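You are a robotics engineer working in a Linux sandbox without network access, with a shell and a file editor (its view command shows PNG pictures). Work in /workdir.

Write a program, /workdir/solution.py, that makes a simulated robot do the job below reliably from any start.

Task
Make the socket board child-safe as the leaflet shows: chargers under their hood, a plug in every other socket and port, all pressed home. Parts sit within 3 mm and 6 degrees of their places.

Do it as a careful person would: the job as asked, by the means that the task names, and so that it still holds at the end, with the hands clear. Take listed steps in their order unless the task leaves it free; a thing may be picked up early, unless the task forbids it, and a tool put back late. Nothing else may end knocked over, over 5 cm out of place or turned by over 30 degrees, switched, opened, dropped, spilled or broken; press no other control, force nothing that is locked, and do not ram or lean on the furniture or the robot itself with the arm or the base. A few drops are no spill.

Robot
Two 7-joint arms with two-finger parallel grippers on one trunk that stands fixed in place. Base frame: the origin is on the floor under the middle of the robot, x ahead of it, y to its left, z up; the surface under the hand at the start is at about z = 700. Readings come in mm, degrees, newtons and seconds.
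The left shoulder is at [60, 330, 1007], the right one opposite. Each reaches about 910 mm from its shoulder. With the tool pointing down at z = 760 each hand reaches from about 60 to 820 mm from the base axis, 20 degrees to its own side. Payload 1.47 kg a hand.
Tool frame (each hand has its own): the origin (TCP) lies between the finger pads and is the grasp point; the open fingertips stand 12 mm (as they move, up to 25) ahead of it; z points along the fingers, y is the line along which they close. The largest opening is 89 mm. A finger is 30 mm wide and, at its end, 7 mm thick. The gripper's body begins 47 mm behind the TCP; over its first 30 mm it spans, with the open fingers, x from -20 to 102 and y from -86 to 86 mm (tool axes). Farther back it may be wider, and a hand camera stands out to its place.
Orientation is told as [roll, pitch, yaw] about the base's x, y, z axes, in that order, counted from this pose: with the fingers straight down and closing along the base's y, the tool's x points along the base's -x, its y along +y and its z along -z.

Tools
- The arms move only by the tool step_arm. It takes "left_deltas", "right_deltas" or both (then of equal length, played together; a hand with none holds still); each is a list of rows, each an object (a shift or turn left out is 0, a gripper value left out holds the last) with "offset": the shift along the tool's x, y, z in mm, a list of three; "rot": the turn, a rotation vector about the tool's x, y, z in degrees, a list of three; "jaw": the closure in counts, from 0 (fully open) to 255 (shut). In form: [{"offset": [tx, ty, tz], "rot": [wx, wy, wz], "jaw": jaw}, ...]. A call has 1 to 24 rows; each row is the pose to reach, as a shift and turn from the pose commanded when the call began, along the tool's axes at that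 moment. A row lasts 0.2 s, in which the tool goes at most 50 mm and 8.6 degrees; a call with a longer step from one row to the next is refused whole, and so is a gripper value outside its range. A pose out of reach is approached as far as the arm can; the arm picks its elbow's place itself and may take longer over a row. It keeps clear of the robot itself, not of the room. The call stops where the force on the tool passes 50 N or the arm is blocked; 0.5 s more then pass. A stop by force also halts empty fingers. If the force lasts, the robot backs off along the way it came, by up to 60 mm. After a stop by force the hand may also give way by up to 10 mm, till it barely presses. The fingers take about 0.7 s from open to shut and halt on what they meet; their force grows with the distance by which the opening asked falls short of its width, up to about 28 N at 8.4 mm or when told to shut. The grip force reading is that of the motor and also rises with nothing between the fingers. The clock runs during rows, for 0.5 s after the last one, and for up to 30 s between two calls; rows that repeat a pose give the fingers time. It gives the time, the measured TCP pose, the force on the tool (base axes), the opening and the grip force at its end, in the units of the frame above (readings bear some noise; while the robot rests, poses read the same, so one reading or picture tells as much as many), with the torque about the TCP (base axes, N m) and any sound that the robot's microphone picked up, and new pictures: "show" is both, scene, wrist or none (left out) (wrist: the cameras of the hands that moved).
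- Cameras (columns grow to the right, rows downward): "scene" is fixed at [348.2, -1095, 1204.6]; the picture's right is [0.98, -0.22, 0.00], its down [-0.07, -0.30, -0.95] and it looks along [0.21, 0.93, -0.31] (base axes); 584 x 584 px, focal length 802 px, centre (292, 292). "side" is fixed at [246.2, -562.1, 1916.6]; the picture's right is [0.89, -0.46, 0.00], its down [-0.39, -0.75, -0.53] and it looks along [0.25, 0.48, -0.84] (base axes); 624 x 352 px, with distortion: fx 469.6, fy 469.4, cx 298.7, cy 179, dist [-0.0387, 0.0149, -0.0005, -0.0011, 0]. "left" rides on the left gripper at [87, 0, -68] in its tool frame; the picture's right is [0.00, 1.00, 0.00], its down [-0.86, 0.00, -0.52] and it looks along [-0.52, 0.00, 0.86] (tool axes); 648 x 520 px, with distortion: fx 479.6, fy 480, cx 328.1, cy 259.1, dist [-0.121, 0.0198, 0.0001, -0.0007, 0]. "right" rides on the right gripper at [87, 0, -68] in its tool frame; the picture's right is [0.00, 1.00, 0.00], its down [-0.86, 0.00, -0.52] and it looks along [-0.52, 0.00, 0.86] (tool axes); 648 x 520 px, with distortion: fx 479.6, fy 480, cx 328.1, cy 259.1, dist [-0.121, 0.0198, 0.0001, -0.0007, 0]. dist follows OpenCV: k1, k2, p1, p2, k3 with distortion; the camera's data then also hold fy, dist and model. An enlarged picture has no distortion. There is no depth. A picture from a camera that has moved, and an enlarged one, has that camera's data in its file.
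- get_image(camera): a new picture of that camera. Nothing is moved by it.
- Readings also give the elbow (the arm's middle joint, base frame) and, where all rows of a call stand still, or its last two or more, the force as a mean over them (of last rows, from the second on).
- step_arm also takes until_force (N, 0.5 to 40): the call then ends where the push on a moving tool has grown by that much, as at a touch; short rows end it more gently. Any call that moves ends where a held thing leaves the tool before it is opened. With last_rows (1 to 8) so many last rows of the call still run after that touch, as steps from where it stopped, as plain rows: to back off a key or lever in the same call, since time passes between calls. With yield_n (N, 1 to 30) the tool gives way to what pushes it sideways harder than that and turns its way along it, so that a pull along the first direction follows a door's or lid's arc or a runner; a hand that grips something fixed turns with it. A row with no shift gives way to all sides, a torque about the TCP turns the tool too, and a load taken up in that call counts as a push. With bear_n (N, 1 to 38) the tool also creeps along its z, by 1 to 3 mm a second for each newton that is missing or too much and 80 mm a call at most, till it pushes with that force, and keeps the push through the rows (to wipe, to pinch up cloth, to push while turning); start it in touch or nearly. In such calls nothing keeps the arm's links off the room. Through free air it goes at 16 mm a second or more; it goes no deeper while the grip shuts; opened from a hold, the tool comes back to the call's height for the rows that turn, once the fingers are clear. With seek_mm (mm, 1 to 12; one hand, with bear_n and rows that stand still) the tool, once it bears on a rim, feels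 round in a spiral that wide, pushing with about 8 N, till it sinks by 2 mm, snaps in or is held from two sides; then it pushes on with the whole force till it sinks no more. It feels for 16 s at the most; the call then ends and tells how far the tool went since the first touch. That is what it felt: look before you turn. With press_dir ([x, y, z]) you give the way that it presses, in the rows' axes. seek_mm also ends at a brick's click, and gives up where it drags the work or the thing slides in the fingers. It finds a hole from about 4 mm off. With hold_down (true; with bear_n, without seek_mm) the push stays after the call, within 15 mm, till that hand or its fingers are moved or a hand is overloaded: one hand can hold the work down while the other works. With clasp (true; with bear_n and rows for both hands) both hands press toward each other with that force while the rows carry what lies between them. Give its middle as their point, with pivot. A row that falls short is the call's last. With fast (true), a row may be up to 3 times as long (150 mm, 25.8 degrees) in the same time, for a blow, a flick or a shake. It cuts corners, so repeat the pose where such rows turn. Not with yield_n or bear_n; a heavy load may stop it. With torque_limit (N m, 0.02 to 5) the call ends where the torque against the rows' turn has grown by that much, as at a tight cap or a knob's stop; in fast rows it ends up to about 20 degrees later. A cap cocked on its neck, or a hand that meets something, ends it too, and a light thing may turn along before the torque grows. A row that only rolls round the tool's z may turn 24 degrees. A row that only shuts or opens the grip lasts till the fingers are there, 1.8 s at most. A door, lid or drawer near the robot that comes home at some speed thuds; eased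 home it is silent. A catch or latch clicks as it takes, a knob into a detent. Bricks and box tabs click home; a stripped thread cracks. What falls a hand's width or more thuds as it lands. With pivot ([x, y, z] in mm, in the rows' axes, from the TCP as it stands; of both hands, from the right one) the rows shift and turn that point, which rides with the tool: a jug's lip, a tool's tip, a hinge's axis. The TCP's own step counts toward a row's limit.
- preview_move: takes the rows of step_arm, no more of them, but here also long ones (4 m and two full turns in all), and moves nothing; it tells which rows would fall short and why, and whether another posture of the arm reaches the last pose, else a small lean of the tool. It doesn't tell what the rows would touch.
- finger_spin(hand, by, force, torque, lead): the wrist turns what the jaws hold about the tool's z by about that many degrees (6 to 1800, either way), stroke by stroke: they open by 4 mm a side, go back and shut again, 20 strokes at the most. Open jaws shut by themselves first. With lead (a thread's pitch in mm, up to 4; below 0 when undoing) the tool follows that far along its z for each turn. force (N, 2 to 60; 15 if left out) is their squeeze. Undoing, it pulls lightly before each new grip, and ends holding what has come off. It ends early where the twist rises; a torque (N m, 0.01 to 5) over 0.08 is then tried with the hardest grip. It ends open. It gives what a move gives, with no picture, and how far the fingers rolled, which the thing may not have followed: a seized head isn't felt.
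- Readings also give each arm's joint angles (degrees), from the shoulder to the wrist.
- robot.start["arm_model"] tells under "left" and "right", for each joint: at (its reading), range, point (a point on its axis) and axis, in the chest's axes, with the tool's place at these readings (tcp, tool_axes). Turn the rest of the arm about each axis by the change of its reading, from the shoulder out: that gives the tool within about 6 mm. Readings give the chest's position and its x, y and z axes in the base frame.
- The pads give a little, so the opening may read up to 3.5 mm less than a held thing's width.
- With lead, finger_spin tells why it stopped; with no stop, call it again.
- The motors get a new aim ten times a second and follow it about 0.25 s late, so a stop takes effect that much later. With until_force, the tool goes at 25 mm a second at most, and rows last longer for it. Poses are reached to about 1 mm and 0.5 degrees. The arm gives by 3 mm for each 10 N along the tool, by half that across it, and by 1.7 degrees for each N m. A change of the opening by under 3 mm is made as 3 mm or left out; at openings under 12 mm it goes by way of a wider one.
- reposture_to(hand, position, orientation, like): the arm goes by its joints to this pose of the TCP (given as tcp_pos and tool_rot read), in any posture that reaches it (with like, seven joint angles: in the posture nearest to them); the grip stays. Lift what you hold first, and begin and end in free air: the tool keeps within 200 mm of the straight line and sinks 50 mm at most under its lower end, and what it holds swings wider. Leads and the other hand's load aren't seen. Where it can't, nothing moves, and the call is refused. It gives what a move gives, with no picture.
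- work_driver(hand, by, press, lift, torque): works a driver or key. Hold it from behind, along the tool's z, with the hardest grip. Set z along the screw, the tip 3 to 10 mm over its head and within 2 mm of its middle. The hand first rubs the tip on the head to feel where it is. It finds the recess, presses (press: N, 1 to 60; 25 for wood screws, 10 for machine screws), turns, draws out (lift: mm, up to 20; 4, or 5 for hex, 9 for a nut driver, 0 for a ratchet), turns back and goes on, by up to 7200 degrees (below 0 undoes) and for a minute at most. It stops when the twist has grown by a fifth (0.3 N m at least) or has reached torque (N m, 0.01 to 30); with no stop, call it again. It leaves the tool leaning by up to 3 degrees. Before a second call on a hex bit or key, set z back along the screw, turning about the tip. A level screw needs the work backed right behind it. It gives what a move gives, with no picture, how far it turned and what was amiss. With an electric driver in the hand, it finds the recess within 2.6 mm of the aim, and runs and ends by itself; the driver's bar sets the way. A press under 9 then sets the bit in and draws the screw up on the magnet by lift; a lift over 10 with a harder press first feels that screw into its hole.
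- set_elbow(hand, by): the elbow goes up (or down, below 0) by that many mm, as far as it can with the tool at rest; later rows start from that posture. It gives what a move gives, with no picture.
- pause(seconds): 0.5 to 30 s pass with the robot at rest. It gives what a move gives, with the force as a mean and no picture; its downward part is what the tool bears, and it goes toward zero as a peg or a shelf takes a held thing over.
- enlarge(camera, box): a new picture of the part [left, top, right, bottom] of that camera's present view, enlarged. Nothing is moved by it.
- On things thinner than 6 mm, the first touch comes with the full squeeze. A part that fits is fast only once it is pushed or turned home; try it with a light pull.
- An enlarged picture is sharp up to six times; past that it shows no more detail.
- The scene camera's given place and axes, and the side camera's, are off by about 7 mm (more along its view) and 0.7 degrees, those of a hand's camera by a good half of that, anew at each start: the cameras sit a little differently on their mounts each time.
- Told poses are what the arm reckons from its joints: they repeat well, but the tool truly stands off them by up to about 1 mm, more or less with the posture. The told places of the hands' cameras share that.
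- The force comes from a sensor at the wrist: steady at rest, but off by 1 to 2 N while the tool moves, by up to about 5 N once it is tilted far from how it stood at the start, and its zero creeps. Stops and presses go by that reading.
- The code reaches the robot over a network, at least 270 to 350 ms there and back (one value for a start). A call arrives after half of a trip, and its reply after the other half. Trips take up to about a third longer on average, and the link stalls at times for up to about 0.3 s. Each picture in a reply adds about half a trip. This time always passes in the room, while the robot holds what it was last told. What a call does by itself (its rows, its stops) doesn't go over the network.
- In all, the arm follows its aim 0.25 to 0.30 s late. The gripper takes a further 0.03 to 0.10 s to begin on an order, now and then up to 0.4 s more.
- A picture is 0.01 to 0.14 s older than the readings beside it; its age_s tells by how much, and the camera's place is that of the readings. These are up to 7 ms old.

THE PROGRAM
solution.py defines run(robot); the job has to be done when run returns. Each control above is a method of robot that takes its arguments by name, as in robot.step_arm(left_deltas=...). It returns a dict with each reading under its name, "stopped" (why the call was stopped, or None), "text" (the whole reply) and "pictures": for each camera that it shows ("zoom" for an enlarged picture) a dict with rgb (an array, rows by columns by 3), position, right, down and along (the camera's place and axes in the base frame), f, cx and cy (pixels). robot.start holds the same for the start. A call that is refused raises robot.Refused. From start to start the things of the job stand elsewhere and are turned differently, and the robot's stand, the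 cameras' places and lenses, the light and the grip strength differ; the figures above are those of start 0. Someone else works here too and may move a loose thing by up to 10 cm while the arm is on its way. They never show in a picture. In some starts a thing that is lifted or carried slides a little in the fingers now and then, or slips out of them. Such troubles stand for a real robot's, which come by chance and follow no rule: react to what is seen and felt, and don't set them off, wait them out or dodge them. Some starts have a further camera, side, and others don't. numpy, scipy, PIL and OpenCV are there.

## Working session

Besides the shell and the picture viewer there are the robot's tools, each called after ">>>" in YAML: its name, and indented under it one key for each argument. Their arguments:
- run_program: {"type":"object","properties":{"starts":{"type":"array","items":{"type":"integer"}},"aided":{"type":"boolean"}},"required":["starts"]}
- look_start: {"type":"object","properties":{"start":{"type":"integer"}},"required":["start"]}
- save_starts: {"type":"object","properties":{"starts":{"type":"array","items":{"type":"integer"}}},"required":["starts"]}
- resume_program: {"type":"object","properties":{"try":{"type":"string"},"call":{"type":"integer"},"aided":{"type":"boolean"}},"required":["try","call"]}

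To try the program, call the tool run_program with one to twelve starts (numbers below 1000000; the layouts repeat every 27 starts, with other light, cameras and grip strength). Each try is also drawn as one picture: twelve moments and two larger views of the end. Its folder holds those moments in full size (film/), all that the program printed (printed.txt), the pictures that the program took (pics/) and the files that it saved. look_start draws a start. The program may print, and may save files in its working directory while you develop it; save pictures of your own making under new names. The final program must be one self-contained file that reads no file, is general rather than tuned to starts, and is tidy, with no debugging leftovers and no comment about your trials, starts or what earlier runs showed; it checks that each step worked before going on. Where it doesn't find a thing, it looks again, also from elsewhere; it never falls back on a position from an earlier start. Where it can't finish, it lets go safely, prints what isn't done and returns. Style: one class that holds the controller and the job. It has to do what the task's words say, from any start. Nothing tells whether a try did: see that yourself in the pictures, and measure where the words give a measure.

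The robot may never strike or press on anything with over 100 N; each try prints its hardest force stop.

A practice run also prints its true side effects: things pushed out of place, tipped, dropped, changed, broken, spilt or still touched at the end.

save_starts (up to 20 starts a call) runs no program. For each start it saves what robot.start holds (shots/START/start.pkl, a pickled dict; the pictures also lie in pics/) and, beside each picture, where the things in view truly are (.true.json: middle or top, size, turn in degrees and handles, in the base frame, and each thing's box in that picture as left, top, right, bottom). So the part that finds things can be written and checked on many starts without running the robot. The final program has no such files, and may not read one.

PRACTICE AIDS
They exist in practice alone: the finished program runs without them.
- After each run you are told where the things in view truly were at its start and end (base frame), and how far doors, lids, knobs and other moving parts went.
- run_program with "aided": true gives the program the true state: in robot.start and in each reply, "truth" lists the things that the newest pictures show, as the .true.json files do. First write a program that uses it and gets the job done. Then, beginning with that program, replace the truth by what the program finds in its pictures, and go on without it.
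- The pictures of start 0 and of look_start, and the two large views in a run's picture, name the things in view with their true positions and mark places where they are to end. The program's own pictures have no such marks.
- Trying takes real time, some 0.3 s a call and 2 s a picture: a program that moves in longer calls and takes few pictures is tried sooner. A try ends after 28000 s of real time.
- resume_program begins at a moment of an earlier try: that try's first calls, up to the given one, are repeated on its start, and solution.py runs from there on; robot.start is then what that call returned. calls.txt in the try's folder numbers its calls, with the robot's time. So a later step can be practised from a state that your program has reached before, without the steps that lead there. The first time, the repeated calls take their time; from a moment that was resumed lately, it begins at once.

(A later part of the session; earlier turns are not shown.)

```bash
cd /workdir; cat src/d_map.py src/e_plan.py
```

```text
# ---------------------------------------------------------------- the map of heights

def cells_of(points):
    return (points[..., :2] - MAP_CORNER) / CELL


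def disc(radius):
    size = 2 * int(round(radius / CELL)) + 1
    return cv2.getStructuringElement(cv2.MORPH_ELLIPSE, (size, size))


def heights_at(heights, points):
    cells = np.clip(cells_of(points) + 0.5, 0, np.array(heights.shape[::-1]) - 1).astype(np.intp)
    return heights[cells[..., 1], cells[..., 0]]


def stamp(heights, points, normal=UP):
    """Raises the map to the top of a convex thing, taken as a plane with this normal."""
    cells = cells_of(points)
    low, high = np.maximum(cells.min(0).astype(int) - 1, 0), np.maximum(cells.max(0).astype(int) + 3, 0)
    window = heights[low[1]:high[1], low[0]:high[0]]
    if window.size:
        inside = np.zeros(window.shape, np.uint8)
        fill_hull(inside, cells - low, 1)
        y, x = (np.indices(window.shape) + low[::-1, None, None]) * CELL + MAP_CORNER[::-1, None, None]
        np.maximum(window, inside * ((points @ normal).max() - normal[0] * x - normal[1] * y) / normal[2], out=window)


def find_leaflet(views, level):
    """The pose of the leaflet's foot line: pale paper beyond it, wood before and beside it."""
    half = LEAFLET_WIDTH / 2
    pattern = [(box_corners([-14, -half - 24, 0], [20, half + 24, 0]), -1.0),
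               (box_corners([0, -half, 0], [20, half, 0]), 1.0)]
    found = []
    for view in views:
        paper = np.clip(np.minimum((view.blue - view.red + 0.25) / 0.15, (view.light + 0.5) / 0.2), -1, 1)
        beyond = on_level(view, np.dstack(np.meshgrid(*map(np.arange, paper.shape[::-1]))), level)[..., 0] > 750
        found.append(best_match(view, level, [paper * beyond], [pattern], range(-15, 16)))
    return max(found, key=lambda match: match[1])[0]


def leaflet_points(leaflet, start=0.0, end=1.0):
    """Corners of the wedge under a part of the leaflet's slope, with what stands behind it."""
    half, (run, _, rise) = LEAFLET_WIDTH / 2 + 4, LEAFLET_SLOPE
    profile = np.array([[start * run - 4, 0, start * rise], [end * run - 4, 0, end * rise], [run + 40, 0, 0]])
    return apply(leaflet, np.vstack([profile + [0, side, 0] for side in (-half, half)]))


def map_ground(views, clears, level, leaflet):
    """Heights of what stays put: the table, the mat at this level, the racks and the leaflet."""
    wood = groove = False
    for view, clear in zip(views, clears):
        brown = np.uint8((view.blue - view.red < -0.33) & (view.blue < -0.2) & (view.blue > -0.75)) & clear
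        size = int(32 / grain(view, on_level(view, view.centre, level))) | 1
        flanks = np.where(cv2.erode(brown, np.ones((3, 3))), view.light, np.float32(-3))
        sunk = cv2.morphologyEx(flanks, cv2.MORPH_CLOSE, np.ones((size, size))) - view.light
        wood |= from_above(view, brown, level) > 0
        groove |= from_above(view, np.uint8((sunk > 0.5) & (view.light < -0.8)) & brown, level + RACK_HEIGHT) > 0
    wood = cv2.morphologyEx(np.uint8(wood), cv2.MORPH_OPEN, disc(12))
    count, labels, stats, _ = cv2.connectedComponentsWithStats(wood)
    large = 1 + np.flatnonzero(stats[1:, cv2.CC_STAT_AREA] > (150 / CELL) ** 2)
    mat = np.zeros_like(wood)
    fill_hull(mat, cv2.boxPoints(cv2.minAreaRect(np.argwhere(np.isin(labels, large))[:, ::-1])), 1)
    heights = np.float32(level - MAT_HEIGHT * (1 - mat))
    groove = cv2.morphologyEx(np.uint8(groove) & cv2.erode(mat, disc(10)), cv2.MORPH_OPEN, np.ones((2, 5)))
    groove = cv2.morphologyEx(groove, cv2.MORPH_CLOSE, np.ones((1, int(50 / CELL))))
    groove = cv2.morphologyEx(groove, cv2.MORPH_OPEN, np.ones((1, int(70 / CELL))))
    heights[cv2.dilate(groove, np.ones((int(2 * RAIL_WIDTH / CELL) + 1, 5))) > 0] = level + RACK_HEIGHT
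    for start in np.arange(0, 1, 0.04):
        stamp(heights, leaflet_points(leaflet, start, start + 0.04))
    rows = np.flatnonzero(mat.any(1))
    beside = np.maximum(rows[0] - np.arange(len(mat)), np.arange(len(mat)) - rows[-1])[:, None] * CELL
    return np.maximum(heights, np.float32(np.select([beside > 240, beside > 160], [level + 280, level + 40]))), mat


def margins_of(heights):
    """The map widened a little for the fingers and more for the rest of the hand."""
    return SimpleNamespace(bare=heights, near=cv2.dilate(heights, disc(2)), far=cv2.dilate(heights, disc(9)))


def headroom(heights, frames, points):
    """The least height of these points over the map, at each pose."""
    placed = apply(frames, points)
    return (placed[..., 2] - heights_at(heights, placed)).min(-1)


def prop_up(heights, kind, frame):
    """Raises the map round a part that stands clear of it: something unseen bears that part."""
    points = apply(frame, kind.points)
    if (points[:, 2] - heights_at(heights, points)).min() > 2.5:
        base = min(apply(frame, piece.points)[:, 2].min() for piece in kind.pieces if not piece.pin)
        reach = kind.radius + 10
        stamp(heights, lattice([-reach, reach], [-reach, reach], [base]) + middle_of(kind, frame) * [1, 1, 0])
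    return heights


def near_mat(mat, place):
    """Whether a place is on the mat, just beside it or on the table before it."""
    left, top, width, height = cv2.boundingRect(mat)
    x, y = cells_of(place)
    return left - 280 / CELL < x < left + width and top - 170 / CELL < y < top + height + 170 / CELL


def rough_pose(kind, views, clears, place):
    """A first pose of a part seen from high above, and how well its colour fills that outline and stops there."""
    reach = place + lattice([-12, 12], [-12, 12], [0])
    seeing = [(view, clear) for view, clear in zip(views, clears) if sample(clear, project(view, reach)).all()]
    seeing = sorted(seeing, key=lambda pair: np.linalg.norm(pair[0].camera[:3, 3] - place))[:3]
    if not seeing:
        return placed(kind, np.eye(3), place), 0.0
    patches = [patch_of(view, kind, clear, place, kind.radius / 20) for view, clear in seeing]
    frame = candidates(kind, patches, place)[0]
    frame, _ = fit_part(kind, frame, patches, [8, 8, 5, 2, 2, 15], reaches=(4, 2))
    return frame, contrast_of(kind, frame, patches)
# ---------------------------------------------------------------- grasps and plans

SPARE_GAP, APPROACH, LIFT, HOVER, DROP = 9.0, 36.0, 40.0, 5.0, 6.0
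REGRASP_COST, MOST_PITCH, STROKE = 4.0, 46.0, 120.0


def grasps_on(kind, index, axis, firm):
    """Tool poses in the part's frame that pinch one piece, with their widths and costs."""
    piece = kind.pieces[index]
    centre, width = piece.frame[:3, 3], 2 * piece.half[axis]
    outlines = [apply(other.frame, box_edges(-other.half, other.half, 2.0)) - centre for other in kind.pieces]
    wider = [points for points in outlines if abs(points[:, axis]).max() > width / 2 + 0.3]
    flat = np.maximum(piece.half - [piece.round, piece.round, piece.edge], 0.5) * (np.arange(3) != axis)
    face = lattice(*(np.linspace(-half, half, 13 if half else 1) for half in flat))
    tip = tip_reach(width)
    for sign, angle in itertools.product((1, -1), np.arange(0, 360, 7.5)):
        closing = sign * np.eye(3)[axis]
        ahead = about(axis, angle) @ np.eye(3)[(axis + 1) % 3]
        rotation = np.column_stack([np.cross(closing, ahead), closing, ahead])
        on_face, blocking = face @ rotation, np.vstack(wider + [np.zeros((0, 3))]) @ rotation
        nearest = (np.vstack(outlines) @ ahead).min()
        for aside in (0, -6, 6, -12, 12) + (-24, 24) * bool(flat.max() > 40):
            in_way = blocking[abs(blocking[:, 0] - aside) < FINGER_HALF + 1.5, 2]
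            deepest = min(in_way.min(initial=np.inf) - 1.6, on_face[:, 2].max() + 2, nearest + 32)
            for lead in deepest - np.array([0, 3, 7, 12]):
                touched = (abs(on_face[:, 0] - aside) < FINGER_HALF - 1) & (on_face[:, 2] < lead - 1)
                if touched.sum() < 8:
                    continue
                contact, bite = face[touched].mean(0) + centre, lead - on_face[touched, 2].min()
                span = np.sqrt(face[touched].var(0).sum())
                if span < 2.2 or bite < 4:
                    continue
                cost = (3.2 / span) ** 2 + (4 / bite) ** 2 + abs(aside) / 15 + (0.0 if firm else 0.7)
                cost += (np.linalg.norm(contact - kind.middle) / 14 / span) ** 2
                pitch = angle_between(ahead, -UP)
                press = (pitch / 24) ** 2 + (np.linalg.norm(contact[:2]) / 5) ** 2
                yield (pose(centre + rotation @ [aside, 0, lead - tip], rotation), contact, width, cost,
                       press if firm and pitch < MOST_PITCH else np.inf)


@lru_cache(maxsize=None)
def grasps_of(name):
    kind = next(kind for kind in LEAFLET_ORDER if kind.name == name)
    columns = zip(*(grasp for grip in kind.grips for grasp in grasps_on(kind, *grip)))
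    return SimpleNamespace(**dict(zip(("tool", "contact", "width", "cost", "press"), map(np.array, columns))))


def backed(tools, distance):
    return tools @ pose([0, 0, -distance])


def room_cost(margins, tools, widths, skew=0.0):
    """How tight it is for the hand to come to these poses and to shut or open there; infinite if it can't."""
    cost = np.full(len(tools), np.inf)
    for width in np.unique(widths):
        gap = opening_for(width, skew)
        tips = np.vstack([finger_points(width), finger_points(gap)])
        chosen = np.flatnonzero((widths == width) & (tools[:, 2, 2] < -0.3))
        chosen = chosen[headroom(margins.near, tools[chosen], tips) > 0.6]
        body = np.minimum(headroom(margins.far, tools[chosen], body_points(gap)),
                          headroom(margins.far, backed(tools[chosen], APPROACH), body_points(gap)))
        way_in = np.min([headroom(margins.near, backed(tools[chosen], share * APPROACH), tips)
                         for share in (0.0, 0.5, 1.0)], axis=0)
        tightness = 5 / np.maximum(body, 5) + 1 / np.maximum(way_in, 1)
        cost[chosen] = np.where((body > 5) & (way_in > 0.6), tightness, np.inf)
    return cost


def reach_cost(arm, tools):
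    """A quick measure of how hard these tool poses are for an arm; infinite if they are out of reach."""
    span = stretch(arm, tools)
    homeward = (arm.shoulder - tools[..., :3, 3]) * [1, 1, 0]
    from_limit = angle_between(tools[..., :3, 0] * [1, 1, 0], homeward)
    tilt = angle_between(tools[..., :3, 2], -UP)
    across = np.maximum(-np.sign(arm.shoulder[1]) * tools[..., 1, 3], 0)
    cost = (np.maximum(span - EASY_STRETCH, 0) / 12 + (tilt / 55) ** 2 + (across / 180) ** 2
            + (np.maximum(45 - from_limit, 0) / 15) ** 2)
    return np.where((span < FULL_STRETCH - 1) & (span > 230) & (from_limit > 18) & (across < 270), cost, np.inf)


def within_reach(arm, tool, limit=AWKWARD):
    """Whether the arm has a good posture at this pose and on the way to it and from it."""
    postures = (posture(arm, way) for way in (tool, backed(tool, APPROACH), shifted(tool, UP * LIFT)))
    return all(found is not None and found.cost < limit for found in postures)


def skewed(kind, frame, skew):
    """A part's pose, turned about the vertical through its middle."""
    return placed(kind, about(2, skew) @ frame[:3, :3], middle_of(kind, frame))


def opening_for(width, skew=0.0):
    return min(width + SPARE_GAP + 0.5 * abs(skew), FULL_GAP)


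def outline_of(kind, step):
    return np.vstack([apply(piece.frame, box_edges(-piece.half, piece.half, step)) for piece in kind.pieces])


def free_spots(kind, frame, margins, mat, level):
    """Roomy places on the mat for a part, far apart, and the mask of where it may lie."""
    free = np.uint8(mat & (margins.bare < level + 1))
    room = cv2.distanceTransform(free, cv2.DIST_L2, 3) * CELL
    grid = lattice(np.arange(450, 830, 20), np.arange(-560, 561, 20), [level])
    home = middle_of(kind, frame) * [1, 1, 0] + UP * level
    worth = (np.minimum(heights_at(room, grid), kind.radius + 60) - 0.1 * abs(grid[:, 0] - 620)
             - 0.05 * np.linalg.norm(grid - home, axis=1))
    spots = [home] if heights_at(room, home) > 0.6 * kind.radius + 14 else []
    for spot in grid[np.argsort(-worth)]:
        if len(spots) < 6 and heights_at(room, spot) > 0.6 * kind.radius + 14 and all(
                np.linalg.norm(spot - other) > 100 for other in spots):
            spots.append(spot)
    return spots, cv2.erode(free, disc(10))


def stations(kind, spots, safe):
    """For each way of resting, the poses in which a part could be set down on these spots."""
    for way in kind.ways:
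        frames = np.array([placed(kind, about(2, yaw) @ way.rotation, spot + UP * (way.depth + 0.5))
                           for spot in spots for yaw in range(0, 360, 30)]).reshape(-1, 4, 4)
        frames = frames[heights_at(safe, apply(frames, outline_of(kind, 10.0))).all(-1)]
        if len(frames):
            yield way, frames


def tried_before(tools, tried):
    """A surcharge on the tool poses that are like those that have led to a setback."""
    return sum(6.0 * ((angle_between(tools[:, :3, 2], other[:3, 2]) < 10)
                      & (angle_between(tools[:, :3, 1], other[:3, 1]) < 10)) for other in tried)


def plan(arms, kind, frame, seats, pressing, margins, mat, level, tried):
    """The next carry that brings a part into a seat, or to a rest from which a new grasp leads on; or None.

    seats maps their numbers to their poses; the far ones go first. With pressing, the last grasp has to be one that
    can press the part home. A skewed grasp turns a small plug about the vertical as the fingers shut.
    """
    grasps = grasps_of(kind.name)

    def hold_costs(frames, room):
        cost = np.full((len(frames), len(arms), len(room)), np.inf, np.float32)
        chosen = np.flatnonzero(np.isfinite(room))
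        for i, arm in enumerate(arms.values()):
            cost[:, i, chosen] = reach_cost(arm, frames[:, None] @ grasps.tool[chosen]) + room[chosen]
        return cost

    def pick_costs(skew):
        start = skewed(kind, frame, skew)
        room = room_cost(margins, start @ grasps.tool, grasps.width, skew) + tried_before(start @ grasps.tool, tried)
        twist = np.where(np.isfinite(grasps.press), 2 + abs(skew) / 10, np.inf) if skew else 0.0
        return hold_costs(start[None], room + grasps.cost + twist)[0]

    def station_costs(frames, rock, around):
        """The costs of leaving the part there, if need be from a little higher, and of taking it again."""
        room = room_cost(around, frames[0] @ grasps.tool, grasps.width)
        raised = room_cost(around, shifted(frames[0], UP * DROP) @ grasps.tool, grasps.width) if rock > 15 else np.inf
        return hold_costs(frames, np.minimum(room, raised + 2) + 12 / rock), hold_costs(frames, room)

    def choose(skews):
        picks, unchecked = np.array([pick_costs(skew) for skew in skews]), set(range(len(numbers), len(ends)))
        for _ in range(120):
            values = np.where(np.arange(len(ends)) < len(numbers), 0, np.inf).astype(np.float32)
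            for _ in range(4 * len(takes[:1])):
                onward = (puts + values[:, None, None]).min(0) + np.float32(grasps.cost + REGRASP_COST)
                values[len(numbers):] = (takes + onward).min((1, 2))
            total = puts + values[:, None, None] + picks.min(0)
            end, side, grasp = np.unravel_index(np.argmin(total), total.shape)
            if not np.isfinite(total[end, side, grasp]):
                return None
            hand, skew, tool = list(arms)[side], np.argmin(picks[:, side, grasp]), grasps.tool[grasp]
            alike = angle_between(np.swapaxes(grasps.tool[:, :3, :3], 1, 2), tool[:3, :3].T).max(1) < 1
            if end in unchecked:
                unchecked.remove(end)
                rest = end - len(numbers)
                puts[end:end + 1], takes[rest:rest + 1] = station_costs(ends[end:end + 1], rocks[rest], margins)
            elif not within_reach(arms[hand], skewed(kind, frame, skews[skew]) @ tool):
                picks[skew, side, alike] = np.inf
            elif not within_reach(arms[hand], ends[end] @ tool):
                puts[end, side, alike] = np.inf
            else:
                seated = end < len(numbers)
                drop = 0 if seated or np.isfinite(takes[end - len(numbers), side, grasp]) else DROP
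                return SimpleNamespace(hand=hand, grasp=tool, contact=grasps.contact[grasp], width=grasps.width[grasp],
                                       skew=skews[skew], end=shifted(ends[end], UP * drop), rough=False,
                                       seat=numbers[end] if seated else None, cost=total[end, side, grasp])
        return None

    numbers = [number for number in seats for _ in kind.twins]
    ends = np.array([seat @ twin for seat in seats.values() for twin in kind.twins])
    nearness = 0.015 * (ends[:, 0, 3].max() - ends[:, 0, 3])
    effort = grasps.press if pressing else 0.0
    puts = np.concatenate([hold_costs(end[None], room_cost(margins, end @ grasps.tool, grasps.width) + effort + near)
                           for end, near in zip(ends, nearness)])
    takes, rocks = puts[:0], []
    direct = choose([0])
    if direct is not None and direct.cost < 9:
        return direct
    flat = margins_of(np.full((8, 8), level, np.float32))
    for way, frames in stations(kind, *free_spots(kind, frame, margins, mat, level)):
        added = (frames, *station_costs(frames, way.rock, flat))
        ends, puts, takes = map(np.concatenate, zip((ends, puts, takes), added))
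        rocks += [way.rock] * len(frames)
    return choose([0] if kind in (CHARGER, HOOD) else [0, -10, 10, -20, 20]) or direct


def rough_pinches(kind, frame, margins, tried):
    """Costs, tool poses and widths of pinches that fit round a part in a tight or far spot, however it lies."""
    points, middle = apply(frame, outline_of(kind, 2.0)), middle_of(kind, frame)
    offsets = np.linspace(-1, 1, 13) * max(0.8 * kind.radius, 15)
    lean, aside = lattice([0, -15, 15, -30, 30, -45, 45, -55, 55], offsets).T
    for heading in range(0, 360, 5):
        level = pose(middle, about(2, heading) @ FINGERS_DOWN)
        across = apply(inverse(level), points)[:, 1]
        width = float(np.ceil(np.ptp(across)))
        if width > FULL_GAP - SPARE_GAP:
            continue
        centres = np.outer(aside, [1, 0, 0]) + [0, (across.max() + across.min()) / 2, 0]
        tools = backed(level @ pose(centres, about(1, lean)), tip_reach(width))
        tips = np.vstack([finger_points(gap) for gap in (width, opening_for(width))])
        sink = np.minimum(headroom(margins.near, tools, tips) - 1, middle[2] - points[:, 2].min())
        tools = shifted(tools, -np.outer(sink, UP))
        held = apply(inverse(tools), points)
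        too_deep = np.maximum(-20 - np.where(abs(held[..., 0]) < 30, held[..., 2], 0).min(1), 0)
        tools = tools @ pose(np.outer(-too_deep, UP))
        covered = (abs(held[..., 0]) < FINGER_HALF - 1) & (held[..., 2] + too_deep[:, None] < tip_reach(width) - 1)
        squareness = abs(level[:3, 1] @ frame[:3, :3]).max()
        cost = (room_cost(margins, tools, np.full(len(tools), width)) + 0.5 / (covered.mean(1) + 1e-3)
                + 8 * (1 - squareness) + tried_before(tools, tried))
        yield from ((cost[i], tools[i], width) for i in np.flatnonzero(cost < 30))


def wall_pinches(kind, frame, margins, tried):
    """The like for the hood, by an end wall, with one finger reaching in past a side wall."""
    if kind is HOOD:
        length, breadth, _ = HOOD.pieces[1].half - HOOD_WALL / 2
        end, side, pitch, yaw = lattice([-1, 1], [-1, 1], range(0, 60, 5), [90, 270]).T
        rim = pose(np.column_stack([end * length, side * (breadth - 4), 0 * end]), about(0, side * pitch))
        tips = rim @ pose(np.column_stack([0 * end, -side * FINGER_HALF, 0 * end + 22]), about(2, yaw))
        tools = backed(frame @ tips, tip_reach(HOOD_WALL))
        cost = 3 + room_cost(margins, tools, np.full(len(tools), HOOD_WALL)) + tried_before(tools, tried)
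        yield from zip(cost, tools, itertools.repeat(HOOD_WALL))


def channel_pinches(kind, frame, board, tried):
    """The like for a part that lies in the channel between the strips, into which the fingers just fit."""
    points = apply(inverse(board) @ frame, kind.points)
    (x, y, _), width = (points.min(0) + points.max(0)) / 2, float(np.ceil(np.ptp(points[:, 0])))
    if abs(x) < 180 and abs(y) < 12 and points[:, 2].min() < -15 and width < FULL_GAP - SPARE_GAP:
        for lean, yaw in lattice([0, -8, 8, -16, 16], [90, 270]):
            rise = 1.5 + (opening_for(width) / 2 + FINGER_THICK) * abs(np.sin(np.radians(lean)))
            tips = board @ pose([x, 0, rise - CHANNEL_DEPTH], about(1, lean) @ about(2, yaw) @ FINGERS_DOWN)
            tool = backed(tips, tip_reach(width))
            yield 5 + abs(lean) / 4 + float(np.sum(tried_before(tool[None], tried))), tool, width


def plan_clearing(arms, kind, frame, board, margins, mat, level, tried):
    """A rough carry that takes a part out of a tight or far spot and leaves it in the open; or None."""
    pinches = [*rough_pinches(kind, frame, margins, tried), *wall_pinches(kind, frame, margins, tried),
               *channel_pinches(kind, frame, board, tried)]
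    pinches = [(cost + reach_cost(arm, tool), hand, tool, width) for cost, tool, width in pinches
               for hand, arm in arms.items()]
    pinches = sorted((pinch for pinch in pinches if pinch[0] < 30), key=lambda pinch: pinch[0])[:200]
    middle, (spots, safe) = middle_of(kind, frame), free_spots(kind, frame, margins, mat, level)
    ends = [placed(kind, about(2, yaw) @ frame[:3, :3], spot + UP * (middle[2] + 1))
            for spot in spots if np.linalg.norm((spot - middle)[:2]) > 30 for yaw in (0, 45, -45, 90, -90)]
    ends = [end for end in ends if heights_at(safe, apply(end, outline_of(kind, 10.0))).all()]
    for limit, (cost, hand, tool, width) in itertools.product((AWKWARD, 2 * AWKWARD), pinches):
        arm, grasp = arms[hand], inverse(frame) @ tool
        lowest = min(apply(frame, kind.points)[:, 2].min(), apply(tool, finger_points(width))[:, 2].min())
        for end in shifted(np.array(ends), -UP * lowest) if ends and within_reach(arm, tool, limit) else ():
            there = (end @ grasp)[None]
            if np.isfinite(reach_cost(arm, there) + room_cost(margins, there, np.array([width]))) and within_reach(
                    arm, there[0]):
                return SimpleNamespace(hand=hand, grasp=grasp, contact=kind.middle, width=width, skew=0, end=end,
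                                       rough=True, seat=None, cost=cost)
    return None


def raking_poses(arm, kind, frame, margins):
    """The steepest poses of the hood, open side down, from which its far wall can draw a part toward the arm."""
    points, middle = apply(frame, kind.points), middle_of(kind, frame)
    (x, y, _), grasps, found = middle - arm.shoulder, grasps_of(HOOD.name), []
    for pitch, yaw in lattice([35, 28, 22, 16, 10], np.degrees(np.arctan2(y, x)) + np.array([0, -12, 12, -24, 24])):
        level = pose([*middle[:2], points[:, 2].min()], about(2, yaw))
        local = apply(inverse(level), points)
        rim = [local[:, 0].max() + 5, (local[:, 1].max() + local[:, 1].min()) / 2, 0.25 * local[:, 2].max()]
        hood = level @ pose(rim, about(1, pitch)) @ pose([HOOD_WALL - HOOD.pieces[1].half[0], 0, 0])
        stroke = shifted(hood[None].repeat(8, 0), np.outer(np.linspace(0, -STROKE, 8), level[:3, 0]))
        tools = hood @ grasps.tool
        tools = tools[np.isfinite(reach_cost(arm, tools) + room_cost(margins, tools, grasps.width))]
        if len(found) < 4 and headroom(margins.near, stroke, outline_of(HOOD, 8.0)).min() > 1 and any(
                within_reach(arm, tool) for tool in tools[np.argsort(stretch(arm, tools))[:60:3]]):
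            found.append(hood)
    return found


# ---------------------------------------------------------------- viewpoints and paths

def camera_poses(mount, target, distance, slants):
    """Tool poses from which the camera has the target a little above its middle, from all round."""
    slant, bearing, roll = lattice(slants, range(0, 360, 30), range(0, 360, 30)).T
    sight = about(2, bearing) @ about(1, 180 - slant)
    cameras = pose(target - distance * sight[:, :, 2], sight @ about(2, roll) @ about(0, -7))
    return cameras @ inverse(mount)


def viewpoint(arm, tool, mount, target, distance, radius, margins, seen_from):
    """The handiest pose for a slanting look at a target from a new side, or None."""
    tools = camera_poses(mount, target, distance, (14, 26, 36, 46))
    sights = unit((tools @ mount)[:, :3, 3] - target)
    cost = reach_cost(arm, tools) + (np.maximum(34 - angle_between(sights, UP), 0) / 12) ** 2
    cost += np.linalg.norm(tools[:, :3, 3] - tool[:3, 3], axis=1) / 400
    cost += angle_between(tools[:, :3, 0], tool[:3, 0]) / 150
    for sight in seen_from:
        cost += (np.maximum(50 - angle_between(sights, sight), 0) / 9) ** 2
    line = target + sights[:, None] * np.linspace(radius, distance, 30)[:, None]
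    cost += 3 * (line[..., 2] - 0.6 * radius < heights_at(margins.far, line)).any(1)
    outline = np.vstack([finger_points(FULL_GAP), body_points(FULL_GAP)])
    cost[headroom(margins.far, tools, outline) < 25] = np.inf
    for i in np.argsort(cost)[:40]:
        found = posture(arm, tools[i]) if np.isfinite(cost[i]) else None
        if found is not None and found.cost < 4 and found.joints[1] > 5:
            return tools[i]
    return None


def spin_of(arm, tool, joints):
    """A tool's lean and spin, the spin counted in the turn of the wrist that these joint angles have."""
    lean, spin = lean_and_spin(tool[:3, :3])
    reach = tool[:3, 3] - arm.shoulder
    rough = np.degrees(np.arctan2(reach[1], reach[0])) + 180 - joints[6] * arm.signs[6]
    return lean, rough + wrap(spin - rough)


def sweep(arm, start, start_joints, end, end_joints):
    """Poses from one tool pose to another, in an arc round the shoulder and not across the wrist's limit."""
    ends = []
    for tool, joints in ((start, start_joints), (end, end_joints)):
        x, y, z = backed(tool, WRIST_TO_TCP[2])[:3, 3] - arm.shoulder
        lean, spin = spin_of(arm, tool, joints)
        ends.append([np.hypot(x, y), np.arctan2(y, x), z, spin, *lean])
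    steps = np.linspace(*ends, 61)
    radius, heading, z, spin = steps.T[:4]
    flange = arm.shoulder + np.column_stack([radius * np.cos(heading), radius * np.sin(heading), z])
    return backed(pose(flange, tool_rotation(steps[:, 4:], spin)), -WRIST_TO_TCP[2])


def over_obstacles(path, outline, heights):
    """A path raised, and if need be bent toward the robot, so that the outline stays over the map."""
    options = []
    for pull in (0, 70, 140, 220):
        bent = shifted(path, np.outer(np.sin(np.linspace(0, np.pi, len(path))), [-pull, 0, 0]))
        need = maximum_filter1d(np.maximum(-headroom(heights, bent, outline), 0), 5)
        lift = np.minimum(np.maximum.accumulate(need), np.maximum.accumulate(need[::-1])[::-1])
        options.append((lift.max() + 0.3 * pull, shifted(bent, np.outer(lift, UP))))
    return min(options, key=lambda option: option[0])[1]


def in_rows(path, step=44.0):
    """Evenly spaced poses along a path, after its first, no farther apart than a row may go."""
    rotations = Rotation.from_matrix(path[:, :3, :3])
    turns = np.degrees((rotations[:-1].inv() * rotations[1:]).magnitude())
    effort = np.maximum(np.linalg.norm(np.diff(path[:, :3, 3], axis=0), axis=1) / step, turns / 7.8) + 1e-6
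    effort = np.append(0, np.cumsum(effort))
    stops = np.linspace(0, effort[-1], int(effort[-1]) + 2)[1:]
    return pose(np.column_stack([np.interp(stops, effort, values) for values in path[:, :3, 3].T]),
                Slerp(effort, rotations)(stops).as_matrix())


def rows_of(origin, poses):
    steps = inverse(origin) @ poses
    return [{"offset": step[:3, 3].tolist(), "rot": rotvec_of(step[:3, :3]).tolist()} for step in steps]
```

```bash
cd /workdir; cat src/f_job.py
```

```text
# ---------------------------------------------------------------- the job

HANDS = ("left", "right")
SIDE = {"left": 1.0, "right": -1.0}
SURVEYS = [[(690, 480), (690, 260), (690, 50)], [(560, 420), (760, 380), (740, 120), (500, 100)]]
REST = np.array([505.0, 585.0, TABLE_LEVEL + 400])
ANYWHERE, NEARBY, IN_PLACE = (20, 20, 5, 1, 1, 5), (5, 5, 1.5, 0.3, 0.3, 1.5), (0.4, 0.4, 0.2, 0.05, 0.05, 0.1)
TIPPING = (2, 2, 4, 1.5, 1.5, 1)
FAR_OFF = 890.0
ARM_GIVE, SIDE_GIVE, OUTWARD_GIVE = 0.7, 0.35, 0.3


class SocketBoardJob:
    """Drives both arms and does the job. A step that did not work raises RuntimeError and is tried anew."""

    def __init__(self, robot):
        self.robot = robot
        self.troubles = (RuntimeError, ValueError, cv2.error, robot.Refused)
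        self.reading = robot.start
        self.lens = {hand: robot.start["pictures"][hand] for hand in HANDS}
        self.arms = {hand: arm_of(robot.start, hand) for hand in HANDS}
        self.bias = {hand: np.zeros(3) for hand in HANDS}
        self.told_mount = {hand: inverse(self.tool(hand)) @ told_frame(self.lens[hand]) for hand in HANDS}
        self.mount = dict(self.told_mount)
        self.white = {hand: np.ones(3) for hand in HANDS}
        self.active = None
        self.level = TABLE_LEVEL + MAT_HEIGHT
        self.ground = np.full((MAP_SIZE[::-1] / CELL).astype(int), self.level + 60, np.float32)
        self.ground[:, int((840 - MAP_CORNER[0]) / CELL):] = self.level + LEAFLET_SLOPE[2]
        self.board = self.leaflet = self.mat = self.held = self.attempt = None
        self.loose, self.setbacks = [], []
        self.astray = False
        self.seated = {kind.name: {} for kind in LEAFLET_ORDER}

    # ------------------------------------------------------------ readings and moves

    def tool(self, hand):
        rotation = Rotation.from_euler("xyz", self.reading[f"{hand}_tool_rot"], degrees=True).as_matrix()
        return pose(self.reading[f"{hand}_tcp_pos"] + self.bias[hand], rotation @ FINGERS_DOWN)

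    def joints(self, hand):
        return np.array(self.reading[f"{hand}_joint angles"])

    def gap(self, hand):
        return self.reading[f"{hand}_finger_gap"]

    def force(self, hand):
        return np.array(self.reading[f"{hand}_wrist_force"])

    def holds(self, hand):
        return self.held is not None and self.held.hand == hand

    def play(self, hand, poses, gap=None, **options):
        """Takes the tool through poses that lie at most one row apart; false if it was stopped."""
        origin = self.tool(hand)
        for first in range(0, len(poses), 24):
            chunk = poses[first:first + 24]
            rows = rows_of(origin, chunk)
            if gap is not None:
                rows[min(2, len(rows) - 1)]["jaw"] = int(round(255 * (1 - min(gap / FULL_GAP, 1))))
            self.reading = self.robot.step_arm(**{f"{hand}_deltas": rows}, **options)
            origin = chunk[-1]
            if self.reading["stopped"]:
                return False
        return True

    def glide(self, hand, target, step=44.0, **options):
        """Goes straight to a pose nearby."""
        return self.play(hand, in_rows(np.array([self.tool(hand), target]), step), **options)

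    def set_gap(self, hand, gap):
        self.play(hand, self.tool(hand)[None], gap)

    def route(self, hand, target, goal, gap=None):
        """Poses, a row apart, that lead to a target over whatever stands in the way, and no higher."""
        widest = float(np.ceil(max(self.gap(hand), gap or 0)))
        outline = [finger_points(widest), body_points(widest)]
        if self.holds(hand):
            outline.append(apply(self.held.frame, self.held.kind.points[::4]))
        heights = cv2.dilate(np.maximum(self.heights(), self.level + BOARD_HEIGHT + 8), disc(22)) + 16
        start = self.tool(hand)
        path = over_obstacles(sweep(self.arms[hand], start, self.joints(hand), target, goal.joints),
                              np.vstack(outline), heights)
        legs = [np.array([start, path[0]]), path, np.array([path[-1], target])]
        return np.concatenate([in_rows(leg) for leg in legs if len(leg) > 2 or apart(*leg)[0] > 1])

    def follow_route(self, hand, poses, gap):
        """Plays a route, each stretch after a preview; false if the arm could not follow it."""
        for stage in np.array_split(poses, len(poses) // 22 + 1):
            preview = self.robot.preview_move(**{f"{hand}_deltas": rows_of(self.tool(hand), stage)})
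            if "every row is in reach" not in preview["text"]:
                return False
            if not self.play(hand, stage, gap):
                raise RuntimeError(f"the move was stopped: {self.reading['stopped']}")
        distance, angle = apart(self.tool(hand), poses[-1])
        return distance < 5 and angle < 2.5

    def straighten(self, hand):
        """Brings an arm to rest at its side, where it is easily put into a plain posture."""
        rest = pose(REST * [1, SIDE[hand], 1], tool_rotation(np.zeros(3), 180))
        plain = posture(self.arms[hand], rest)
        for _ in range(3):
            self.play(hand, self.route(hand, rest, plain))
            if abs(self.joints(hand) - plain.joints).max() > 60:
                self.reading = self.robot.set_elbow(hand=hand, by=300)
            if abs(self.joints(hand) - plain.joints).max() < 25:
                return
            try:
                self.reading = self.robot.reposture_to(hand=hand, position=rest[:3, 3].tolist(),
                                                       orientation=[0, 0, 180], like=plain.joints.tolist())
                return
            except self.robot.Refused:
                self.glide(hand, shifted(self.tool(hand), -UP * 40))
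        raise RuntimeError("the arm finds no way to its rest")

    def travel(self, hand, target, gap=None):
        """Goes to a pose anywhere over the table, by way of the rest if the arm is or would get twisted."""
        self.activate(hand)
        arm = self.arms[hand]
        goal = posture(arm, target)
        if goal is None:
            raise RuntimeError("the pose is out of reach")
        twisted = abs(self.joints(hand)[1]) > 25 and abs(self.joints(hand)[2]) > 95
        if twisted or not self.follow_route(hand, self.route(hand, target, goal, gap), gap):
            self.straighten(hand)
            if not self.follow_route(hand, self.route(hand, target, goal, gap), gap):
                raise RuntimeError("the arm does not get to the pose")
        if elbow_lean(arm, self.joints(hand)) > goal.lean + 22:
            self.reading = self.robot.set_elbow(hand=hand, by=150)

    def activate(self, hand):
        """Lets one arm work at a time: the other goes to rest at its side."""
        if self.active not in (None, hand):
            self.straighten(self.active)
        self.active = hand

    # ------------------------------------------------------------ looking

    def look(self, hand, points=None):
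        """A view from a hand's camera: whole, or enlarged round these points."""
        lens, mount = self.lens[hand], self.mount[hand]
        if points is None:
            picture = self.robot.get_image(camera=hand)["pictures"][hand]
        else:
            size = np.array(lens["rgb"].shape[1::-1])
            pixels = project(SimpleNamespace(camera=self.tool(hand) @ mount, f=lens["f"],
                                             centre=np.array([lens["cx"], lens["cy"]])), points)
            low, high = np.clip(pixels.min(0), 0, size), np.clip(pixels.max(0), 0, size)
            half = size / 2 * np.clip(((high - low) / size).max(), 1 / 6, 0.99)
            centre = np.clip((low + high) / 2, half, size - half)
            box = np.concatenate([centre - half, centre + half]).astype(int).tolist()
            picture = self.robot.enlarge(camera=hand, box=box)["pictures"]["zoom"]
        view = view_of(picture, hand, self.told_mount[hand], self.gap(hand))
        return develop(view, mount, self.bias[hand], self.white[hand])

    def look_at(self, hand, kind, frame, margin):
        grown = kind.points[::3] + margin * unit(kind.points[::3] - kind.middle)
        return self.look(hand, apply(frame, grown))

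    def look_from_above(self, hand, x, y):
        camera = pose([x - 15, y, self.level + 555], about(2, -90) @ about(0, 182))
        self.travel(hand, camera @ inverse(self.mount[hand]), FULL_GAP)
        return self.look(hand)

    def go_to_see(self, hands, target, distance, radius, seen_from, but=None):
        """Brings a camera to look at a target from a side that is not among those given, and adds that side."""
        margins = margins_of(self.heights(but))
        for hand, scale in itertools.product(hands, (1.0, 1.35)):
            tool = viewpoint(self.arms[hand], self.tool(hand), self.mount[hand], target, scale * distance, radius,
                             margins, seen_from)
            if tool is not None:
                self.travel(hand, tool, FULL_GAP)
                seen_from.append(unit((tool @ self.mount[hand])[:3, 3] - target))
                return hand
        raise RuntimeError("there is no place to look from")

    def hands_for(self, place):
        """Both hands, the handier one for this place first."""
        return sorted(HANDS, key=lambda hand: -SIDE[hand] * place[1] - 80 * (hand == self.active))

    def things(self, but=None):
        """The kind and the pose of each part that is on the board or lies about."""
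        on_board = [(kind, self.board @ frame) for kind in LEAFLET_ORDER for frame in self.seated[kind.name].values()]
        return on_board + [(item.kind, item.frame) for item in self.loose if item is not but]

    def heights(self, but=None):
        heights = self.ground.copy()
        for piece in BOARD_PIECES if self.board is not None else ():
            stamp(heights, apply(self.board, piece.points), self.board[:3, 2])
        for kind, frame in self.things(but):
            for piece in kind.pieces:
                stamp(heights, apply(frame, piece.points))
        return heights

    def clear_for(self, view, kind, but=None, pad_too=False):
        """The part of a view in which only the part that is sought can have its colour."""
        clear = view.clear.copy()
        paint(clear, view, leaflet_points(self.leaflet), 0)
        if kind is THREE_PIN or kind is HOOD and not pad_too:
            piece = BOARD_PIECES[3 if kind is THREE_PIN else 2]
            paint(clear, view, apply(self.board, piece.points + np.sign(piece.points - piece.frame[:3, 3])), 0)
        for other, frame in self.things(but):
            if other is kind:
                paint_pieces(clear, view, kind.pieces, frame, 0)
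        return clear

    # ------------------------------------------------------------ finding the board and the parts

    def mat_edge(self):
        return np.array([MAP_CORNER[0] + CELL * cv2.boundingRect(self.mat)[0], 0.0, self.level])

    def tipped_boards(self):
        """The poses that the board takes as it tips over the mat's front edge."""
        if self.mat is None:
            return []
        edge, now = self.mat_edge(), np.degrees(np.arcsin(self.board[0, 2]))
        return pose(edge, about(1, -now - np.arange(0.4, 7, 1.3))) @ pose(-edge) @ self.board

    def track_board(self, view, spread=NEARBY, in_front=()):
        """Updates the board's pose from a view and gives the fit; None if the board isn't seen where it was."""
        unhidden = view.clear.copy()
        held = [(self.held.kind, view.tool @ self.held.frame)] if self.holds(view.hand) else []
        tall = [(kind, frame) for kind, frame in self.things() if kind in (CHARGER, HOOD)]
        for kind, frame in [*held, *in_front, *tall]:
            paint_pieces(unhidden, view, kind.pieces, frame, 0)
        unhidden = cv2.erode(unhidden, np.ones((5, 5)))
        clear, plugs = np.ones_like(unhidden), []
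        for kind, frame in self.things():
            paint_pieces(clear, view, kind.pieces, frame, 0)
        clear = cv2.erode(clear, np.ones((5, 5))) & unhidden
        for kind in (THREE_PIN, TWO_PIN, PORT_PLUG):
            seats = [seat for seat in self.seated[kind.name].values()
                     if sample(view.inside, project(view, apply(self.board @ seat, kind.points[::9]))).any()]
            plugs += itertools.product([kind], seats, [tinted(view, kind, unhidden)] if seats else [])
        best = fit_board(view, self.board, spread, clear, plugs, (2.5, 1.2, 0.6))
        offsets = lattice([0, -14, 14], [0, -14, 14], [0])[:9 if spread is ANYWHERE else 1]
        for starts, reaches in ((self.tipped_boards(), (4, 2.5, 1.2, 0.6)),
                                (self.board @ pose(offsets), (12, 8, 4, 2, 1, 0.6))):
            for start in starts if best.share < 0.8 and spread is not IN_PLACE else ():
                other = fit_board(view, start, spread, clear, plugs, reaches)
                best = other if other.share > best.share + 0.1 and other.count > 40 else best
        if best.share < 0.6 or best.count < (120 if spread is ANYWHERE else 12):
            return best if best.tried < 25 and spread is not ANYWHERE else None
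        self.board = best.frame
        return best

    def spot_board(self, view):
        """Looks for the board anywhere in a view from above."""
        before, guess = self.board, guess_board(view, self.level + BOARD_HEIGHT)
        for self.board in (guess, guess @ pose(rotation=about(2, 180))):
            fit = self.track_board(view, ANYWHERE)
            if fit is not None:
                return fit
        self.board = before
        return None

    def find_board(self, hands):
        for hand, (x, y) in itertools.product(hands, ((620, 40), (520, 120), (700, 180), (560, -120))):
            fit = self.spot_board(self.look_from_above(hand, x, y * SIDE[hand]))
            if fit is not None:
                return fit
        raise RuntimeError("the board is not to be seen")

    def calibrate_camera(self, hand, overview):
        """Finds how this hand's camera truly sits, from views of the board."""
        matches, seen_from = [(self.spot_board(overview) or self.find_board([hand])).lines], []
        self.white[hand] = white_of(matches[0].view, self.board)
        for _ in range(14):
            self.go_to_see([hand], self.board[:3, 3], 310, 30, seen_from)
            del seen_from[:-5]
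            before = self.board
            fit = self.track_board(self.look(hand), ANYWHERE) or self.find_board([hand])
            matches = matches + [fit.lines] if apart(before, self.board)[0] < 30 else [fit.lines]
            if len(matches) >= 5:
                mount, board, share = calibrate(matches[-5:], self.board, self.told_mount[hand])
                self.note("calibrated", share * 100)
                if share > 0.85:
                    self.mount[hand], self.board = mount, board
                    return
        raise RuntimeError("the camera could not be calibrated")

    def first_survey(self):
        """Calibrates both cameras, maps what stays put and lists the parts."""
        views = []
        for hand in HANDS:
            own = [self.look_from_above(hand, x, y * SIDE[hand]) for x, y in SURVEYS[0]]
            before = self.board
            self.calibrate_camera(hand, own[-1])
            if before is not None and apart(before, self.board)[0] < 6:
                self.bias[hand] = before[:3, 3] - self.board[:3, 3]
                self.board = shifted(self.board, self.bias[hand])
            views += [develop(view, self.mount[hand], self.bias[hand], self.white[hand]) for view in own]
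        self.level = self.board[2, 3] - BOARD_HEIGHT
        self.leaflet = find_leaflet([views[2], views[5]], self.level)
        clears = [view.clear.copy() for view in views]
        for view, clear in zip(views, clears):
            paint_pieces(clear, view, BOARD_PIECES, self.board, 0)
            paint(clear, view, leaflet_points(self.leaflet), 0)
        self.ground, self.mat = map_ground(views, clears, self.level, self.leaflet)
        self.list_parts(views)

    def survey(self, places):
        """Looks over the whole top anew."""
        views = []
        for hand in self.hands_for(np.zeros(3)):
            views += [self.look_from_above(hand, x, y * SIDE[hand]) for x, y in places]
            self.track_board(views[-1], ANYWHERE) or self.find_board([hand])
        self.list_parts(views)

    def list_parts(self, views):
        """Replaces the list of loose parts by those that the views show, as many as seats are free."""
        self.loose, self.astray = [], False
        for kind in (THREE_PIN, TWO_PIN, PORT_PLUG, HOOD, CHARGER):
            clears = [self.clear_for(view, kind, pad_too=not self.free_seats(CHARGER)) for view in views]
            taken = [(middle_of(other, frame), other.radius) for other, frame in self.things() if kind is CHARGER]
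            found = []
            for _, place in sorted((blob for view, clear in zip(views, clears)
                                    for blob in blobs(view, kind, clear, self.level + 25)), key=lambda blob: -blob[0]):
                if near_mat(self.mat, place) and all(np.linalg.norm((place - other)[:2]) > 0.9 * radius
                                                     for other, radius in taken):
                    taken.append((place, kind.radius))
                    found.append(rough_pose(kind, views, clears, place))
            found = [(SimpleNamespace(kind=kind, frame=frame), score) for frame, score in found if score > 0.45]
            found.sort(key=lambda entry: 0.15 * len(self.setbacks_of(entry[0])) - entry[1])
            self.loose += [item for item, _ in found[:len(self.free_seats(kind))]]

    def setbacks_of(self, item):
        """The attempts that failed on a part where it lies now."""
        return [attempt for attempt in self.setbacks if attempt.kind is item.kind
                and np.linalg.norm(attempt.place - middle_of(item.kind, item.frame)) < item.kind.radius]

    def free_seats(self, kind):
        return {number: self.board @ seat for number, seat in enumerate(kind.seats)
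                if number not in self.seated[kind.name]}
```

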